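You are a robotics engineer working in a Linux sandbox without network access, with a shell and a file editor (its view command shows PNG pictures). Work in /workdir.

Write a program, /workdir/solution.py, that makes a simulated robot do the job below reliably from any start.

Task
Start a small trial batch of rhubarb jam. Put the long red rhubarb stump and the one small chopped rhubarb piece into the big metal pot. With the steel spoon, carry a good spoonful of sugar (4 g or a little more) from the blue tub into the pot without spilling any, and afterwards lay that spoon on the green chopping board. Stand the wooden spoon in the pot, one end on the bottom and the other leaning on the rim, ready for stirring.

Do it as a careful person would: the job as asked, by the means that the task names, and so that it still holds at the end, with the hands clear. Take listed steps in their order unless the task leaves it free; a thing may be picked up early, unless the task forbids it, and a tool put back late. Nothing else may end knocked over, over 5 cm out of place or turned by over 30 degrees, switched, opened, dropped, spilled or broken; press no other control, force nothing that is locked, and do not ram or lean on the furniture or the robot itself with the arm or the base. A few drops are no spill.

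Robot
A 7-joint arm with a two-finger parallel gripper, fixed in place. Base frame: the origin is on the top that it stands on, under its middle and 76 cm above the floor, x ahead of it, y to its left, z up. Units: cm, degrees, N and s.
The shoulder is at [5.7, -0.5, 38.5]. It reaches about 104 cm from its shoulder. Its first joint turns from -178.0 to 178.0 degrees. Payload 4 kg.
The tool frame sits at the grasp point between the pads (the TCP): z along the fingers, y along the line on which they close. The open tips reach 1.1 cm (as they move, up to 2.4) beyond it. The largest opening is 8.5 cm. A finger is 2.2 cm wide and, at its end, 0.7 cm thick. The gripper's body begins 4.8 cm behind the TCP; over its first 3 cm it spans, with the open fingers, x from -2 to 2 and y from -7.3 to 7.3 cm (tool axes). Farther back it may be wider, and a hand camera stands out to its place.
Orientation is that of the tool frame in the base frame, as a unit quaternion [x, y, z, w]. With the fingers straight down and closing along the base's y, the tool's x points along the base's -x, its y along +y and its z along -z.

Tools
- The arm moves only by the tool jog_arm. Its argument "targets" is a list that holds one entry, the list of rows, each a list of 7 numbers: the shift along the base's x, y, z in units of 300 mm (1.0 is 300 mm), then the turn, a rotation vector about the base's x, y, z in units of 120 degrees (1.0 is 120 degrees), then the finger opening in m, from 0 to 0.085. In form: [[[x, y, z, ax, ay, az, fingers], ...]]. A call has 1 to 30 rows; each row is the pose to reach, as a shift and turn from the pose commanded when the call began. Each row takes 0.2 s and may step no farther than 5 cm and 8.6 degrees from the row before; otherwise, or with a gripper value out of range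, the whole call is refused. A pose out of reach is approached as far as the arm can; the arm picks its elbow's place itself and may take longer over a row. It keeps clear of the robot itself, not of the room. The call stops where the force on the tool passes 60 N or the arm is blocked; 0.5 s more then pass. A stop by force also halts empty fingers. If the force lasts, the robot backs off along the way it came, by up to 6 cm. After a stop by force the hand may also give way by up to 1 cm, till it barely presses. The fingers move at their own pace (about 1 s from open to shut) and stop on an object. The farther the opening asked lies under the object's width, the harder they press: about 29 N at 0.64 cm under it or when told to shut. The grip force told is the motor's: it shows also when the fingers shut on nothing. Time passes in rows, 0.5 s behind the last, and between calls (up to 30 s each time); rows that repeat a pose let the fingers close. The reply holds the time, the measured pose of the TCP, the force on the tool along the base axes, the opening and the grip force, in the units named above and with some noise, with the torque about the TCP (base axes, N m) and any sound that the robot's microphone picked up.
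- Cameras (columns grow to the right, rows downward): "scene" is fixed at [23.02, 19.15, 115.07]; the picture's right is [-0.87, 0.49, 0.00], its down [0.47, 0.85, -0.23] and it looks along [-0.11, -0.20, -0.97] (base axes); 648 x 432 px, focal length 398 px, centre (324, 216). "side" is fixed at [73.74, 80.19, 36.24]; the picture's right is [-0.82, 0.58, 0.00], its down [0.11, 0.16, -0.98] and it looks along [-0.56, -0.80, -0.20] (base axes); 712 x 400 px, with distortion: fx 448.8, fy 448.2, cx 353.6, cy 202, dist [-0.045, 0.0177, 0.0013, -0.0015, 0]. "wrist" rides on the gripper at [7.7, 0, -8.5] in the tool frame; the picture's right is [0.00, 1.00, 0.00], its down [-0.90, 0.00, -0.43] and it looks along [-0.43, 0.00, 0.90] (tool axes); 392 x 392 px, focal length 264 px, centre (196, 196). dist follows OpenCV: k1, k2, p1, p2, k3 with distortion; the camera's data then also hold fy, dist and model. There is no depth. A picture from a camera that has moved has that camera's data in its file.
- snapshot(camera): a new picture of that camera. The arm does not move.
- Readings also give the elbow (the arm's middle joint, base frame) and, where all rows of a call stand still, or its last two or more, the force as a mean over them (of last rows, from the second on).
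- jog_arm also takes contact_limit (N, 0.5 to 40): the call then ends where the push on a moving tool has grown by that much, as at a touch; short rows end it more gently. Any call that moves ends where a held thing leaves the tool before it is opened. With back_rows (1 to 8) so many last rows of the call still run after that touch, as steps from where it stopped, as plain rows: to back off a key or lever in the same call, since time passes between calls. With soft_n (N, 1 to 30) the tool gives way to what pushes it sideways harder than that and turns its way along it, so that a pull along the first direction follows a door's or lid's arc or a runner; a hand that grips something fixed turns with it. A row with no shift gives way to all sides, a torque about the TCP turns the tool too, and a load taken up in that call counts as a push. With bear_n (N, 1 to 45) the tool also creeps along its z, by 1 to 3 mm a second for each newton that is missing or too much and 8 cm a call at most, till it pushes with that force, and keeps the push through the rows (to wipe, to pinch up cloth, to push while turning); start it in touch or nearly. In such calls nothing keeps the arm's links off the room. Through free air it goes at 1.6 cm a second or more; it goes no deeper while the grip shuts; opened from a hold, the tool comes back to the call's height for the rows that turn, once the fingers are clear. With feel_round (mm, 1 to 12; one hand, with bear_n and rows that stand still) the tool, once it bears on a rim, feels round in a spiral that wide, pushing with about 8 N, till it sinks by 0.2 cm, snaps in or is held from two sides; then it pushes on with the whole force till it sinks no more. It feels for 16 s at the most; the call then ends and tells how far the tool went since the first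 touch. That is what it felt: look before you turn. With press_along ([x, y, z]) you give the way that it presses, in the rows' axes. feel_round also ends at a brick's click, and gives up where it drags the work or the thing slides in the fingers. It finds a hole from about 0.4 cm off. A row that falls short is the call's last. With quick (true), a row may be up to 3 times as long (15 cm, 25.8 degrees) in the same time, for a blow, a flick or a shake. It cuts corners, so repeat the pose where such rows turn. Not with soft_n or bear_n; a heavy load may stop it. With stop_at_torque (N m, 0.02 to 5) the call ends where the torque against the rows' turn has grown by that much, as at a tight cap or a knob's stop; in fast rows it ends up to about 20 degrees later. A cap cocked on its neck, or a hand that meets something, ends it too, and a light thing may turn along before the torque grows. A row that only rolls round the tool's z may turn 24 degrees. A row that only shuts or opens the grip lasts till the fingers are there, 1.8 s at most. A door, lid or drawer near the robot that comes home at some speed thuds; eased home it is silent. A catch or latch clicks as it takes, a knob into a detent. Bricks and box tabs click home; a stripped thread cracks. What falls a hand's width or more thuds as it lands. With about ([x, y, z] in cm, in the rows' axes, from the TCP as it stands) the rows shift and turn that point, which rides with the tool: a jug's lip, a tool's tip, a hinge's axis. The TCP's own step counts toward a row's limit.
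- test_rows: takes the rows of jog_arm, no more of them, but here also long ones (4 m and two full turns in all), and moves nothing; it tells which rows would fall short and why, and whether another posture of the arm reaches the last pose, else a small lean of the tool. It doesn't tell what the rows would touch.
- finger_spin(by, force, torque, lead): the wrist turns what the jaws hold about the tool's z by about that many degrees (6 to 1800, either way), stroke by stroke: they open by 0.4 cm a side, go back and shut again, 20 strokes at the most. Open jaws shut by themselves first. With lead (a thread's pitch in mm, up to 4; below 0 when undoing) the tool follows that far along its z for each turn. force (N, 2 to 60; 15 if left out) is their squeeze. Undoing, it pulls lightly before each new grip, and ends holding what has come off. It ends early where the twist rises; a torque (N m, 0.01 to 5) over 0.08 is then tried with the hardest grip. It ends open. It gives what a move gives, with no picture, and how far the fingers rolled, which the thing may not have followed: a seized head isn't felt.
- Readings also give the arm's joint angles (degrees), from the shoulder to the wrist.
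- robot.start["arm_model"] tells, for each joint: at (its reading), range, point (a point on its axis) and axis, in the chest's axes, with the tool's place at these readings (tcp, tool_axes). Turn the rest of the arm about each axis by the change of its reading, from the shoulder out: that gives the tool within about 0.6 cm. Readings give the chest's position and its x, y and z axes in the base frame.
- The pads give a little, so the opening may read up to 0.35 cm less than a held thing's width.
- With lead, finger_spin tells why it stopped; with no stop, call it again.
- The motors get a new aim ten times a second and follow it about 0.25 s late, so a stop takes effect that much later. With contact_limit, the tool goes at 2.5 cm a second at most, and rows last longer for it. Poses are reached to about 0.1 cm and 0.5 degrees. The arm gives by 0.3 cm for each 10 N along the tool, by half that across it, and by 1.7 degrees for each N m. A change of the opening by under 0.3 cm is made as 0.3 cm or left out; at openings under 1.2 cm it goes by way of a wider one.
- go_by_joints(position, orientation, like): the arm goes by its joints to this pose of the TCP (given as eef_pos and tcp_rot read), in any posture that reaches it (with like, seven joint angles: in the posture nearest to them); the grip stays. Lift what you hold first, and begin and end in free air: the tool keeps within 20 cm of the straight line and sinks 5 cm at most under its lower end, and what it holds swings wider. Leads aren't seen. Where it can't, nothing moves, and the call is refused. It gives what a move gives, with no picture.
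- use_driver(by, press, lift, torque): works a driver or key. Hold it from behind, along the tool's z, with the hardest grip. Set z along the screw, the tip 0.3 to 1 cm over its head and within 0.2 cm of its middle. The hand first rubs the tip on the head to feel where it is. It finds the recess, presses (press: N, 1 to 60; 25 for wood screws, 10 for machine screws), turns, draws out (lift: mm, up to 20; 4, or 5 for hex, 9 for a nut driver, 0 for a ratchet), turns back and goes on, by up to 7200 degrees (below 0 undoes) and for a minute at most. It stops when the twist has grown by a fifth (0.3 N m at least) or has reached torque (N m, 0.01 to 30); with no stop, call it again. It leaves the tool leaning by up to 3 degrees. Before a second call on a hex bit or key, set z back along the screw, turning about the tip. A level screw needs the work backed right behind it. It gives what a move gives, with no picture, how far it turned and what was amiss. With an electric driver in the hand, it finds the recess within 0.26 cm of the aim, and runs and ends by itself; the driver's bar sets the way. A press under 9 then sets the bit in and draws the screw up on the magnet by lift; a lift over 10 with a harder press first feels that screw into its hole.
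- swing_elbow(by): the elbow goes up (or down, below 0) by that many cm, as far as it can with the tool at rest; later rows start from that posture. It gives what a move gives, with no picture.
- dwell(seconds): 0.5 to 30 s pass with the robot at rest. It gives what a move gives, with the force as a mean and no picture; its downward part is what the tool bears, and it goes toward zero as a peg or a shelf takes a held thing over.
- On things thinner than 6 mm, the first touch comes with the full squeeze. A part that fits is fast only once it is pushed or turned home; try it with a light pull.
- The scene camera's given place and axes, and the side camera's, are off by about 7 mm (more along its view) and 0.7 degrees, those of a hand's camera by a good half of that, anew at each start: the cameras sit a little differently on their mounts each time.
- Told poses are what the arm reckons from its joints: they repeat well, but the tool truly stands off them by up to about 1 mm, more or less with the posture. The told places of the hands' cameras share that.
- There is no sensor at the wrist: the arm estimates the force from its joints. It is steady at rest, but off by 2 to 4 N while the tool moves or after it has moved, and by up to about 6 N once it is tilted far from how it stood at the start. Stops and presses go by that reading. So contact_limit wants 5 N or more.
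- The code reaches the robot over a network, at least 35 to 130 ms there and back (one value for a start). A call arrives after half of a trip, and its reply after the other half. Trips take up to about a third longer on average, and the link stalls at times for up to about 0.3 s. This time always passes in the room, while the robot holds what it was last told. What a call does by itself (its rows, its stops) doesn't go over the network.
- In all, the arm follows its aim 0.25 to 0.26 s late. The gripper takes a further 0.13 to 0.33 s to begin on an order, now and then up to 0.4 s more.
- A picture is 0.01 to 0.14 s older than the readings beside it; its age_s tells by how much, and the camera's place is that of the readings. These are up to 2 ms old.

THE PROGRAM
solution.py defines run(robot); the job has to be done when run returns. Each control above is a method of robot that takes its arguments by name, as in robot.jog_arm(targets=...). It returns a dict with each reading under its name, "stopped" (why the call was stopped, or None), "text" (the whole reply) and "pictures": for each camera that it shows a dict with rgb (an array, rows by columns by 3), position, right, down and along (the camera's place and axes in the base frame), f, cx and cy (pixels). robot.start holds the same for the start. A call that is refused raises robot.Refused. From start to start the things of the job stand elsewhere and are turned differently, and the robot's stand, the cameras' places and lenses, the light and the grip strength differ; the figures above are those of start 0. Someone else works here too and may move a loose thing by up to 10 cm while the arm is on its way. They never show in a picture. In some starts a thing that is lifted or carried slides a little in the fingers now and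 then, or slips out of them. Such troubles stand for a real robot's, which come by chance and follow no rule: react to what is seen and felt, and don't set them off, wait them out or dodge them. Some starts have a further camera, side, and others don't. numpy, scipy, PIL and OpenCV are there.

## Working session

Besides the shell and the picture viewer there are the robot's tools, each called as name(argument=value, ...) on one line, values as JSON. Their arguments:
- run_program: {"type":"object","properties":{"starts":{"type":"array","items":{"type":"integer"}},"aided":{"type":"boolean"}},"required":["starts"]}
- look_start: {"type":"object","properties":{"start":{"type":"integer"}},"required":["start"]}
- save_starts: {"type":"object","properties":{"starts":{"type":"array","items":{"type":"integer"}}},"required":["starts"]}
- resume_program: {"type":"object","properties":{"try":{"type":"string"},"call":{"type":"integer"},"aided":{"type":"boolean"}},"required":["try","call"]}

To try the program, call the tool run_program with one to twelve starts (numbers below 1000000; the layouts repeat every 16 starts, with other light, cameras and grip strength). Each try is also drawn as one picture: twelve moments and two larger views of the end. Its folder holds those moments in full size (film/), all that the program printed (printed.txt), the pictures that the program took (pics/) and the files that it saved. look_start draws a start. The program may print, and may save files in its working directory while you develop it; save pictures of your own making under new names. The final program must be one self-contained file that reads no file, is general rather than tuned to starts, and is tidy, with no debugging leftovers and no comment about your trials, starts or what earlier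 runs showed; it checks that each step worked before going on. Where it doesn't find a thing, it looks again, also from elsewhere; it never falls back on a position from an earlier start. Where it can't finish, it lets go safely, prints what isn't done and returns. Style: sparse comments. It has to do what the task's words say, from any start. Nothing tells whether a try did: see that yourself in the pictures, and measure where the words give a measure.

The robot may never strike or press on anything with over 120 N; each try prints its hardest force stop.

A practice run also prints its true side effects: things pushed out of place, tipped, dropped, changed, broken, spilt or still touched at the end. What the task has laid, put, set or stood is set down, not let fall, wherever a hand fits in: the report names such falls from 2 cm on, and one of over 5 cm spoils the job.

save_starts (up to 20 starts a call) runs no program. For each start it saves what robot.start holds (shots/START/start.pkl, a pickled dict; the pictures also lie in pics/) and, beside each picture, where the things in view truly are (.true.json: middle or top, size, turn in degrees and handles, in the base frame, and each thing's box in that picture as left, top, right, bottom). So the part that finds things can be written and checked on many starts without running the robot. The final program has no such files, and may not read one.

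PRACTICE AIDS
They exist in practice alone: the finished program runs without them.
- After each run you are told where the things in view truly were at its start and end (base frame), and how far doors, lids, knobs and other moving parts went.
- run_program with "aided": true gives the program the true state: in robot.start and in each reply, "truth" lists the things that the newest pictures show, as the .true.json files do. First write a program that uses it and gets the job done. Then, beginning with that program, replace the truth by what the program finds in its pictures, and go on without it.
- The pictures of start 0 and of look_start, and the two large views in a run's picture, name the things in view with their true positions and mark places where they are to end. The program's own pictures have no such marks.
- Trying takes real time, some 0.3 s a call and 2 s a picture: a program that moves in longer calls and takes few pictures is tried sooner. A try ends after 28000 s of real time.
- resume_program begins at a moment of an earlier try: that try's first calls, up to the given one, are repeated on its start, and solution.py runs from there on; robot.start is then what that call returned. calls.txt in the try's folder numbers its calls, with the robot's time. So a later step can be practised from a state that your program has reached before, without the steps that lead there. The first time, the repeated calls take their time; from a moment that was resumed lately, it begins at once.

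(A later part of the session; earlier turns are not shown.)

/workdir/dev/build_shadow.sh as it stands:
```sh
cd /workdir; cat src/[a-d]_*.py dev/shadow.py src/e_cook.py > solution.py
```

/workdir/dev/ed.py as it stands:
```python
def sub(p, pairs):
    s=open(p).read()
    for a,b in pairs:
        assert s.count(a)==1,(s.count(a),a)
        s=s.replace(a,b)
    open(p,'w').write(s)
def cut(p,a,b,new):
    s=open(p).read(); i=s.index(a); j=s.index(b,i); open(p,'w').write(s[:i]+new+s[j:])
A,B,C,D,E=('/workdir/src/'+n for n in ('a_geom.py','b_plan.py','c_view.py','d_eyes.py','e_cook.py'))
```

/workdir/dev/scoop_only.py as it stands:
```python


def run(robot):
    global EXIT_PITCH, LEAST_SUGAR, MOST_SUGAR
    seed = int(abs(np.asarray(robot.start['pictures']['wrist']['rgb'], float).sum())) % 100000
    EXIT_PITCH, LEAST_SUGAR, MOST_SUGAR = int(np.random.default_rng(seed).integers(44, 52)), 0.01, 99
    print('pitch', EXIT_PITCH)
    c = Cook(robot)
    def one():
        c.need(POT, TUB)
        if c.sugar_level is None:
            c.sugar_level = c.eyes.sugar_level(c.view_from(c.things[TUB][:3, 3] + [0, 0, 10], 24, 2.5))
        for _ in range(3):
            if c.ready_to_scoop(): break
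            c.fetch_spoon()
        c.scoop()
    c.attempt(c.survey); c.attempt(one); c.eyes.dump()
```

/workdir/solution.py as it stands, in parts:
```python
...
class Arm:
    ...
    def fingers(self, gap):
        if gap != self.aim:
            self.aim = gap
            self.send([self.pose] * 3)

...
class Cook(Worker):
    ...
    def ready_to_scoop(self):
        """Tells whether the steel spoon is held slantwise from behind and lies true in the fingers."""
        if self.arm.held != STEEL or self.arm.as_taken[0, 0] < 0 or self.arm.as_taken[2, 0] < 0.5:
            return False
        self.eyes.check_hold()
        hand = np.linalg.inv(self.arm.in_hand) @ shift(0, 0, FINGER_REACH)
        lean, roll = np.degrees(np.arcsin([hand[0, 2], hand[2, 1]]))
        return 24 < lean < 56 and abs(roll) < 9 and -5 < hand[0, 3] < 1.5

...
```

```bash
cd /workdir && python - <<'E'
exec(open('dev/ed.py').read())
sub(E,[('abs(roll) < 9 and','abs(roll) < 21 and'),
('"""Tells whether the steel spoon is held slantwise from behind and lies true in the fingers."""','"""Tells whether the steel spoon is held slantwise from behind and still lies well in the fingers."""')])
E
sed -i 's/integers(44, 52)/integers(45, 51)/' dev/scoop_only.py; sh dev/build_shadow.sh; cat dev/scoop_only.py >> solution.py; python -c "import solution"
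```

```text
(no output)
```

run_program(starts=[75,108,71,73,67,81,82,83,85,86,87,88], aided=true)

```text
start 75: the program ran to its end; ended at 196 s after 97 calls; force stops 0; side effects: spilled 3 ml or g; spilled 3 ml, and the words allow no drop; dessert spoon is still touched; something was spilt; picture: runs/038_start75/film.png
truly, at the start (base frame, cm): rhubarb stump middle [40.0, 23.3, 1.7], turned -76.0 degrees; stock pot middle [33.0, -9.0, 8.0], turned -45.0 degrees; rhubarb piece middle [32.2, 29.3, 1.6], turned -55.0 degrees; spoon middle [5.3, 28.3, 0.9], turned -37.0 degrees; sugar tub middle [18.0, -25.0, 7.3], turned -90.0 degrees; chopping board middle [32.6, 32.9, 0.4], turned -89.0 degrees; wooden spoon middle [32.0, 13.0, 0.8], turned 0.0 degrees; pot top [33.0, -9.0, 0.5], turned -45.0 degrees; rhubarb stalk middle [29.8, 58.7, 20.2], turned -89.0 degrees
truly, at the end (base frame, cm): rhubarb stump middle [40.0, 23.3, 1.7], turned -76.0 degrees; stock pot middle [33.0, -9.0, 8.0], turned -45.0 degrees; rhubarb piece middle [32.2, 29.3, 1.6], turned -55.0 degrees; spoon middle [24.3, -21.3, 19.1], turned -150.0 degrees; sugar tub middle [18.0, -25.0, 7.3], turned -90.0 degrees; chopping board middle [32.6, 32.9, 0.4], turned -89.0 degrees; wooden spoon middle [32.0, 13.0, 0.8], turned 0.0 degrees
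truly, parts that move: shutter button slides from 0 (shut) to 2 (open) mm: -0 at the start, -0 to -0 on the way, -0 at the end
pitch 50
about 5.2 g of sugar on the spoon

start 108: the program ran to its end; ended at 151 s after 77 calls; force stops 0; side effects: spilled 8 ml or g; spilled 8 ml, and the words allow no drop; dessert spoon is still touched; something was spilt; picture: runs/038_start108/film.png
truly, at the start (base frame, cm): rhubarb stump middle [40.0, 28.3, 1.7], turned -76.0 degrees; stock pot middle [33.0, -4.0, 8.0], turned -45.0 degrees; rhubarb piece middle [32.2, 34.3, 1.6], turned -55.0 degrees; spoon middle [9.1, 33.7, 0.9], turned 163.0 degrees; sugar tub middle [18.0, -20.0, 7.3], turned -90.0 degrees; chopping board middle [32.6, 37.9, 0.4], turned -89.0 degrees; wooden spoon middle [32.0, 18.0, 0.8], turned 0.0 degrees; pot top [33.0, -4.0, 0.5], turned -45.0 degrees
truly, at the end (base frame, cm): rhubarb stump middle [40.0, 28.3, 1.7], turned -76.0 degrees; stock pot middle [33.0, -4.0, 8.0], turned -45.0 degrees; rhubarb piece middle [32.2, 34.3, 1.6], turned -55.0 degrees; spoon middle [13.0, -24.7, 19.2], turned 45.0 degrees; sugar tub middle [18.0, -20.0, 7.3], turned -90.0 degrees; chopping board middle [32.6, 37.9, 0.4], turned -89.0 degrees; wooden spoon middle [32.0, 18.0, 0.8], turned 0.0 degrees; pot top [33.0, -4.0, 0.5], turned -45.0 degrees
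truly, parts that move: shutter button slides from 0 (shut) to 2 (open) mm: -0 at the start, -0 to -0 on the way, -0 at the end
pitch 45
about 8.6 g of sugar on the spoon

start 71: the program ran to its end; ended at 194 s after 99 calls; force stops 0; side effects: spilled 5 ml or g; spilled 5 ml, and the words allow no drop; dessert spoon is still touched; something was spilt; picture: runs/038_start71/film.png
truly, at the start (base frame, cm): rhubarb stump middle [40.0, 23.3, 1.7], turned -76.0 degrees; stock pot middle [33.0, -9.0, 8.0], turned -45.0 degrees; rhubarb piece middle [32.2, 29.3, 1.6], turned -55.0 degrees; spoon middle [-4.9, 36.8, 0.9], turned -160.0 degrees; sugar tub middle [18.0, -25.0, 7.3], turned -90.0 degrees; chopping board middle [32.6, 32.9, 0.4], turned -89.0 degrees; wooden spoon middle [32.0, 13.0, 0.8], turned 0.0 degrees; pot top [33.0, -9.0, 0.5], turned -45.0 degrees
truly, at the end (base frame, cm): rhubarb stump middle [40.0, 23.3, 1.7], turned -76.0 degrees; stock pot middle [33.0, -9.0, 8.0], turned -45.0 degrees; rhubarb piece middle [32.2, 29.3, 1.6], turned -55.0 degrees; spoon middle [14.5, -30.9, 19.3], turned 60.0 degrees; sugar tub middle [18.0, -25.0, 7.3], turned -90.0 degrees; chopping board middle [32.6, 32.9, 0.4], turned -89.0 degrees; wooden spoon middle [32.0, 13.0, 0.8], turned 0.0 degrees; pot top [33.0, -9.0, 0.5], turned -45.0 degrees
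truly, parts that move: shutter button slides from 0 (shut) to 2 (open) mm: -0 at the start, -0 to -0 on the way, -0 at the end; bucket handle turns from 0 (shut) to 251 (open) degrees: -0 at the start, -0 to -0 on the way, -0 at the end
pitch 47
about 6.9 g of sugar on the spoon

start 73: the program ran to its end; ended at 208 s after 115 calls; force stops 0; side effects: spilled 4 ml or g; spilled 4 ml, and the words allow no drop; dessert spoon is still touched; something was spilt; picture: runs/038_start73/film.png
truly, at the start (base frame, cm): rhubarb stump middle [40.0, 23.3, 1.7], turned -76.0 degrees; stock pot middle [33.0, -9.0, 8.0], turned -45.0 degrees; rhubarb piece middle [32.2, 29.3, 1.6], turned -55.0 degrees; spoon middle [1.9, 38.2, 0.9], turned -11.0 degrees; sugar tub middle [18.0, -25.0, 7.3], turned -90.0 degrees; chopping board middle [32.6, 32.9, 0.4], turned -89.0 degrees; wooden spoon middle [32.0, 13.0, 0.8], turned 0.0 degrees; pot top [33.0, -9.0, 0.5], turned -45.0 degrees
truly, at the end (base frame, cm): rhubarb stump middle [40.0, 23.3, 1.7], turned -76.0 degrees; stock pot middle [33.0, -9.0, 8.0], turned -45.0 degrees; rhubarb piece middle [32.2, 29.3, 1.6], turned -55.0 degrees; spoon middle [13.2, -29.8, 19.2], turned 45.0 degrees; sugar tub middle [18.0, -25.0, 7.3], turned -90.0 degrees; chopping board middle [32.6, 32.9, 0.4], turned -89.0 degrees; wooden spoon middle [32.0, 13.0, 0.8], turned 0.0 degrees; pot top [33.0, -9.0, 0.5], turned -45.0 degrees
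truly, parts that move: shutter button slides from 0 (shut) to 2 (open) mm: -0 at the start, -0 to -0 on the way, -0 at the end; bucket handle turns from 0 (shut) to 251 (open) degrees: -0 at the start, -0 to -0 on the way, -0 at the end
pitch 50
setback: the steel spoon has slid in the fingers
setback: the steel spoon has slid in the fingers
setback: the steel spoon has slid in the fingers
about 8.8 g of sugar on the spoon

start 67: the program ran to its end; ended at 195 s after 96 calls; force stops 0; side effects: spilled 4 ml or g; spilled 4 ml, and the words allow no drop; dessert spoon is still touched; something was spilt; picture: runs/038_start67/film.png
truly, at the start (base frame, cm): rhubarb stump middle [40.0, 23.3, 1.7], turned -76.0 degrees; stock pot middle [33.0, -9.0, 8.0], turned -45.0 degrees; rhubarb piece middle [32.2, 29.3, 1.6], turned -55.0 degrees; spoon middle [6.2, 27.6, 0.9], turned -83.0 degrees; sugar tub middle [18.0, -25.0, 7.3], turned -90.0 degrees; chopping board middle [32.6, 32.9, 0.4], turned -89.0 degrees; wooden spoon middle [32.0, 13.0, 0.8], turned 0.0 degrees; pot top [33.0, -9.0, 0.5], turned -45.0 degrees
truly, at the end (base frame, cm): rhubarb stump middle [40.0, 23.3, 1.7], turned -76.0 degrees; stock pot middle [33.0, -9.0, 8.0], turned -45.0 degrees; rhubarb piece middle [32.2, 29.3, 1.6], turned -55.0 degrees; spoon middle [22.8, -20.1, 19.2], turned -135.0 degrees; sugar tub middle [18.0, -25.0, 7.3], turned -90.0 degrees; chopping board middle [32.6, 32.9, 0.4], turned -89.0 degrees; wooden spoon middle [32.0, 13.0, 0.8], turned 0.0 degrees; pot top [33.0, -9.0, 0.5], turned -45.0 degrees
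truly, parts that move: shutter button slides from 0 (shut) to 2 (open) mm: -0 at the start, -0 to -0 on the way, -0 at the end; bucket handle turns from 0 (shut) to 251 (open) degrees: -0 at the start, -0 to -0 on the way, -0 at the end
pitch 50
about 7.7 g of sugar on the spoon

start 81: the program ran to its end; ended at 188 s after 97 calls; force stops 0; side effects: spilled 5 ml or g; spilled 5 ml, and the words allow no drop; dessert spoon is still touched; something was spilt; picture: runs/038_start81/film.png
truly, at the start (base frame, cm): rhubarb stump middle [40.0, 28.3, 1.7], turned -76.0 degrees; stock pot middle [33.0, -4.0, 8.0], turned -45.0 degrees; rhubarb piece middle [32.2, 34.3, 1.6], turned -55.0 degrees; spoon middle [5.4, 27.1, 0.9], turned 72.0 degrees; sugar tub middle [18.0, -20.0, 7.3], turned -90.0 degrees; chopping board middle [32.6, 37.9, 0.4], turned -89.0 degrees; wooden spoon middle [32.0, 18.0, 0.8], turned 0.0 degrees; pot top [33.0, -4.0, 0.5], turned -45.0 degrees; rhubarb stalk middle [22.0, 67.8, 26.8], turned -81.0 degrees; rhubarb stalk middle [20.4, 65.2, 19.9], turned -140.0 degrees; rhubarb stalk middle [29.8, 63.7, 20.2], turned -89.0 degrees; rhubarb stalk middle [17.3, 69.8, 19.9], turned 171.0 degrees; rhubarb stalk middle [23.9, 63.9, 14.2], turned -85.0 degrees; rhubarb stalk middle [16.0, 72.0, 22.8], turned -92.0 degrees; rhubarb stalk middle [26.1, 72.6, 23.6], turned -17.0 degrees; rhubarb stalk middle [16.1, 67.9, 14.7], turned -173.0 degrees
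truly, at the end (base frame, cm): rhubarb stump middle [40.0, 28.3, 1.7], turned -76.0 degrees; stock pot middle [33.0, -4.0, 8.0], turned -45.0 degrees; rhubarb piece middle [32.2, 34.3, 1.6], turned -55.0 degrees; spoon middle [11.4, -21.7, 19.3], turned 15.0 degrees; sugar tub middle [18.0, -20.0, 7.3], turned -90.0 degrees; chopping board middle [32.6, 37.9, 0.4], turned -89.0 degrees; wooden spoon middle [32.0, 18.0, 0.8], turned 0.0 degrees; pot top [33.0, -4.0, 0.5], turned -45.0 degrees
truly, parts that move: bucket handle turns from 0 (shut) to 251 (open) degrees: -0 at the start, -0 to -0 on the way, -0 at the end; shutter button slides from 0 (shut) to 2 (open) mm: -0 at the start, -0 to -0 on the way, -0 at the end
pitch 47
about 8.6 g of sugar on the spoon

start 82: the program ran to its end; ended at 194 s after 100 calls; force stops 0; side effects: spilled 3 ml or g; spilled 3 ml, and the words allow no drop; dessert spoon is still touched; something was spilt; picture: runs/038_start82/film.png
truly, at the start (base frame, cm): rhubarb stump middle [40.0, 23.3, 1.7], turned -76.0 degrees; stock pot middle [33.0, -9.0, 8.0], turned -45.0 degrees; rhubarb piece middle [32.2, 29.3, 1.6], turned -55.0 degrees; spoon middle [5.0, 32.2, 0.9], turned -132.0 degrees; sugar tub middle [18.0, -25.0, 7.3], turned -90.0 degrees; chopping board middle [32.6, 32.9, 0.4], turned -89.0 degrees; wooden spoon middle [32.0, 13.0, 0.8], turned 0.0 degrees; pot top [33.0, -9.0, 0.5], turned -45.0 degrees
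truly, at the end (base frame, cm): rhubarb stump middle [40.0, 23.3, 1.7], turned -76.0 degrees; stock pot middle [33.0, -9.0, 8.0], turned -45.0 degrees; rhubarb piece middle [32.2, 29.3, 1.6], turned -55.0 degrees; spoon middle [14.5, -31.2, 18.6], turned 61.0 degrees; sugar tub middle [18.0, -25.0, 7.3], turned -90.0 degrees; chopping board middle [32.6, 32.9, 0.4], turned -89.0 degrees; wooden spoon middle [32.0, 13.0, 0.8], turned 0.0 degrees; pot top [33.0, -9.0, 0.5], turned -45.0 degrees
truly, parts that move: bucket handle turns from 0 (shut) to 251 (open) degrees: -0 at the start, -0 to -0 on the way, -0 at the end; shutter button slides from 0 (shut) to 2 (open) mm: -0 at the start, -0 to -0 on the way, -0 at the end
pitch 47
about 6.3 g of sugar on the spoon

start 83: the program ran to its end; ended at 224 s after 109 calls; force stops 0; side effects: spilled 4 ml or g; spilled 4 ml, and the words allow no drop; dessert spoon is still touched; something was spilt; picture: runs/038_start83/film.png
truly, at the start (base frame, cm): rhubarb stump middle [40.0, 23.3, 1.7], turned -76.0 degrees; stock pot middle [33.0, -9.0, 8.0], turned -45.0 degrees; rhubarb piece middle [32.2, 29.3, 1.6], turned -55.0 degrees; spoon middle [6.2, 27.6, 0.9], turned -83.0 degrees; sugar tub middle [18.0, -25.0, 7.3], turned -90.0 degrees; chopping board middle [32.6, 32.9, 0.4], turned -89.0 degrees; wooden spoon middle [32.0, 13.0, 0.8], turned 0.0 degrees; pot top [33.0, -9.0, 0.5], turned -45.0 degrees; rhubarb stalk middle [29.8, 58.7, 20.2], turned -89.0 degrees; rhubarb stalk middle [22.0, 62.8, 26.8], turned -81.0 degrees; rhubarb stalk middle [31.3, 67.0, 24.1], turned -28.0 degrees; rhubarb stalk middle [32.3, 66.1, 20.7], turned -71.0 degrees; rhubarb stalk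 middle [20.4, 60.2, 19.9], turned -140.0 degrees; rhubarb stalk middle [23.9, 58.9, 14.2], turned -85.0 degrees; rhubarb stalk middle [26.1, 67.6, 23.6], turned -17.0 degrees; rhubarb stalk middle [27.3, 63.6, 14.1], turned -122.0 degrees
truly, at the end (base frame, cm): rhubarb stump middle [40.0, 23.3, 1.7], turned -76.0 degrees; stock pot middle [33.0, -9.0, 8.0], turned -45.0 degrees; rhubarb piece middle [32.2, 29.3, 1.6], turned -55.0 degrees; spoon middle [14.6, -30.8, 19.3], turned 60.0 degrees; sugar tub middle [18.0, -25.0, 7.3], turned -90.0 degrees; chopping board middle [32.6, 32.9, 0.4], turned -89.0 degrees; wooden spoon middle [32.0, 13.0, 0.8], turned 0.0 degrees; pot top [33.0, -9.0, 0.5], turned -45.0 degrees
truly, parts that move: bucket handle turns from 0 (shut) to 251 (open) degrees: -0 at the start, -0 to -0 on the way, -0 at the end; shutter button slides from 0 (shut) to 2 (open) mm: -0 at the start, -0 to -0 on the way, -0 at the end
pitch 49
setback: the fingers missed the steel spoon
about 7.2 g of sugar on the spoon

start 85: the program ran to its end; ended at 182 s after 96 calls; force stops 0; side effects: spilled 7 ml or g; spilled 7 ml, and the words allow no drop; dessert spoon is still touched; something was spilt; picture: runs/038_start85/film.png
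truly, at the start (base frame, cm): rhubarb stump middle [40.0, 23.3, 1.7], turned -76.0 degrees; stock pot middle [33.0, -9.0, 8.0], turned -45.0 degrees; rhubarb piece middle [32.2, 29.3, 1.6], turned -55.0 degrees; spoon middle [10.9, 34.5, 0.9], turned 80.0 degrees; sugar tub middle [18.0, -25.0, 7.3], turned -90.0 degrees; chopping board middle [32.6, 32.9, 0.4], turned -89.0 degrees; wooden spoon middle [32.0, 13.0, 0.8], turned 0.0 degrees; pot top [33.0, -9.0, 0.5], turned -45.0 degrees
truly, at the end (base frame, cm): rhubarb stump middle [40.0, 23.3, 1.7], turned -76.0 degrees; stock pot middle [33.0, -9.0, 8.0], turned -45.0 degrees; rhubarb piece middle [32.2, 29.3, 1.6], turned -55.0 degrees; spoon middle [14.5, -30.9, 19.1], turned 60.0 degrees; sugar tub middle [18.0, -25.0, 7.3], turned -90.0 degrees; chopping board middle [32.6, 32.9, 0.4], turned -89.0 degrees; wooden spoon middle [32.0, 13.0, 0.8], turned 0.0 degrees; pot top [33.0, -9.0, 0.5], turned -45.0 degrees
truly, parts that move: shutter button slides from 0 (shut) to 2 (open) mm: -0 at the start, -0 to -0 on the way, -0 at the end
pitch 46
about 7.1 g of sugar on the spoon

start 86: the program ran to its end; ended at 301 s after 150 calls; force stops 0; side effects: spilled 4 ml or g; spilled 4 ml, and the words allow no drop; dessert spoon is still touched; something was spilt; picture: runs/038_start86/film.png
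truly, at the start (base frame, cm): rhubarb stump middle [40.0, 23.3, 1.7], turned -76.0 degrees; stock pot middle [33.0, -9.0, 8.0], turned -45.0 degrees; rhubarb piece middle [32.2, 29.3, 1.6], turned -55.0 degrees; spoon middle [13.7, 27.6, 0.9], turned -90.0 degrees; sugar tub middle [18.0, -25.0, 7.3], turned -90.0 degrees; chopping board middle [32.6, 32.9, 0.4], turned -89.0 degrees; wooden spoon middle [32.0, 13.0, 0.8], turned 0.0 degrees; pot top [33.0, -9.0, 0.5], turned -45.0 degrees
truly, at the end (base frame, cm): rhubarb stump middle [40.0, 23.3, 1.7], turned -76.0 degrees; stock pot middle [33.0, -9.0, 8.0], turned -45.0 degrees; rhubarb piece middle [32.2, 29.3, 1.6], turned -55.0 degrees; spoon middle [12.1, -28.5, 19.1], turned 29.0 degrees; sugar tub middle [18.0, -25.0, 7.3], turned -90.0 degrees; chopping board middle [32.6, 32.9, 0.4], turned -89.0 degrees; wooden spoon middle [32.0, 13.0, 0.8], turned 0.0 degrees; pot top [33.0, -9.0, 0.5], turned -45.0 degrees
truly, parts that move: shutter button slides from 0 (shut) to 2 (open) mm: -0 at the start, -0 to -0 on the way, -0 at the end
pitch 48
setback: the steel spoon has been moved
setback: no clear way for the arm
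setback: no clear way for the arm
about 1.8 g of sugar on the spoon

start 87: the program ran to its end; ended at 193 s after 97 calls; force stops 0; side effects: spilled 7 ml or g; spilled 7 ml, and the words allow no drop; dessert spoon is still touched; something was spilt; picture: runs/038_start87/film.png
truly, at the start (base frame, cm): rhubarb stump middle [40.0, 23.3, 1.7], turned -76.0 degrees; stock pot middle [33.0, -9.0, 8.0], turned -45.0 degrees; rhubarb piece middle [32.2, 29.3, 1.6], turned -55.0 degrees; spoon middle [-4.9, 36.8, 0.9], turned -160.0 degrees; sugar tub middle [18.0, -25.0, 7.3], turned -90.0 degrees; chopping board middle [32.6, 32.9, 0.4], turned -89.0 degrees; wooden spoon middle [32.0, 13.0, 0.8], turned 0.0 degrees; pot top [33.0, -9.0, 0.5], turned -45.0 degrees
truly, at the end (base frame, cm): rhubarb stump middle [40.0, 23.3, 1.7], turned -76.0 degrees; stock pot middle [33.0, -9.0, 8.0], turned -45.0 degrees; rhubarb piece middle [32.2, 29.3, 1.6], turned -55.0 degrees; spoon middle [13.1, -29.7, 19.3], turned 45.0 degrees; sugar tub middle [18.0, -25.0, 7.3], turned -90.0 degrees; chopping board middle [32.6, 32.9, 0.4], turned -89.0 degrees; wooden spoon middle [32.0, 13.0, 0.8], turned 0.0 degrees; pot top [33.0, -9.0, 0.5], turned -45.0 degrees
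truly, parts that move: bucket handle turns from 0 (shut) to 251 (open) degrees: -0 at the start, -0 to -0 on the way, -0 at the end; shutter button slides from 0 (shut) to 2 (open) mm: -0 at the start, -0 to -0 on the way, -0 at the end
pitch 49
about 9.6 g of sugar on the spoon

start 88: the program ran to its end; ended at 364 s after 174 calls; force stops 0; side effects: spilled 7 ml or g; spilled 7 ml, and the words allow no drop; dessert spoon is still touched; something was spilt; picture: runs/038_start88/film.png
truly, at the start (base frame, cm): rhubarb stump middle [40.0, 23.3, 1.7], turned -76.0 degrees; stock pot middle [33.0, -9.0, 8.0], turned -45.0 degrees; rhubarb piece middle [32.2, 29.3, 1.6], turned -55.0 degrees; spoon middle [1.6, 35.3, 0.9], turned 106.0 degrees; sugar tub middle [18.0, -25.0, 7.3], turned -90.0 degrees; chopping board middle [32.6, 32.9, 0.4], turned -89.0 degrees; wooden spoon middle [32.0, 13.0, 0.8], turned 0.0 degrees; pot top [33.0, -9.0, 0.5], turned -45.0 degrees; rhubarb stalk middle [29.8, 58.7, 20.2], turned -89.0 degrees; rhubarb stalk middle [22.1, 62.8, 26.8], turned -81.0 degrees; rhubarb stalk middle [31.3, 67.0, 24.1], turned -28.0 degrees; rhubarb stalk middle [20.4, 60.2, 19.9], turned -140.0 degrees; rhubarb stalk middle [32.3, 66.1, 20.7], turned -71.0 degrees; rhubarb stalk middle [26.2, 67.6, 23.6], turned -17.0 degrees; rhubarb stalk middle [23.9, 58.9, 14.2], turned -85.0 degrees; rhubarb stalk middle [27.3, 63.6, 14.1], turned -122.0 degrees
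truly, at the end (base frame, cm): rhubarb stump middle [40.0, 23.3, 1.7], turned -76.0 degrees; stock pot middle [33.0, -9.0, 8.0], turned -45.0 degrees; rhubarb piece middle [32.2, 29.3, 1.6], turned -55.0 degrees; spoon middle [23.1, -19.9, 19.0], turned -135.0 degrees; sugar tub middle [18.0, -25.0, 7.3], turned -90.0 degrees; chopping board middle [32.6, 32.9, 0.4], turned -89.0 degrees; wooden spoon middle [32.0, 13.0, 0.8], turned 0.0 degrees
truly, parts that move: bucket handle turns from 0 (shut) to 251 (open) degrees: -0 at the start, -0 to -0 on the way, -0 at the end; shutter button slides from 0 (shut) to 2 (open) mm: -0 at the start, -0 to -0 on the way, -0 at the end
pitch 46
setback: the steel spoon slipped out of the fingers
setback: the steel spoon slipped out of the fingers
setback: the steel spoon has slid in the fingers
setback: no clear way for the arm
about 6.3 g of sugar on the spoon
```

```bash
cd /workdir && ls && ls dev src && wc -l src/* && cat dev/weights.json && cat dev/sg.py
```

```text
__pycache__
dev
pics
runs
shots
solution.py
src
src_v1
src_v2
src_v3
src_v4
start0
dev:
base.py
build.sh
build_inject.sh
build_shadow.sh
build_truth.sh
cam.py
clutter.npy
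crops.py
dragtest.py
ed.py
fallback_029.py
holds.py
inject.py
kin.py
lib.py
loaded.py
mkclutter.py
mkscoop.py
mock.py
mockall.sh
mont.py
pick.py
reach.py
replay.py
rh.py
sc.py
scoop_only.py
scores.py
sg.py
shadow.py
show.sh
survey_try.py
t1.py
t10.py
t11.py
t12.py
t13.py
t14.py
t15.py
t16.py
t17.py
t18.py
t19.py
t2.py
t20.py
t21.py
t22.py
t23.py
t24.py
t25.py
t26.py
t27.py
t28.py
t29.py
t3.py
t30.py
t31.py
t32.py
t33.py
t34.py
t35.py
t36.py
t37.py
t38.py
t39.py
t4.py
t40.py
t41.py
t42.py
t43.py
t44.py
t45.py
t46.py
t47.py
t48.py
t49.py
t5.py
t50.py
t51.py
t52.py
t53.py
t54.py
t55.py
t6.py
t7.py
t8.py
t9.py
tip.py
tk.py
truth_eyes.py
where.py

src:
a_geom.py
b_plan.py
c_view.py
d_eyes.py
e_cook.py
  149 src/a_geom.py
  343 src/b_plan.py
  140 src/c_view.py
  331 src/d_eyes.py
  592 src/e_cook.py
 1555 totalcat: dev/weights.json: No such file or directory
```

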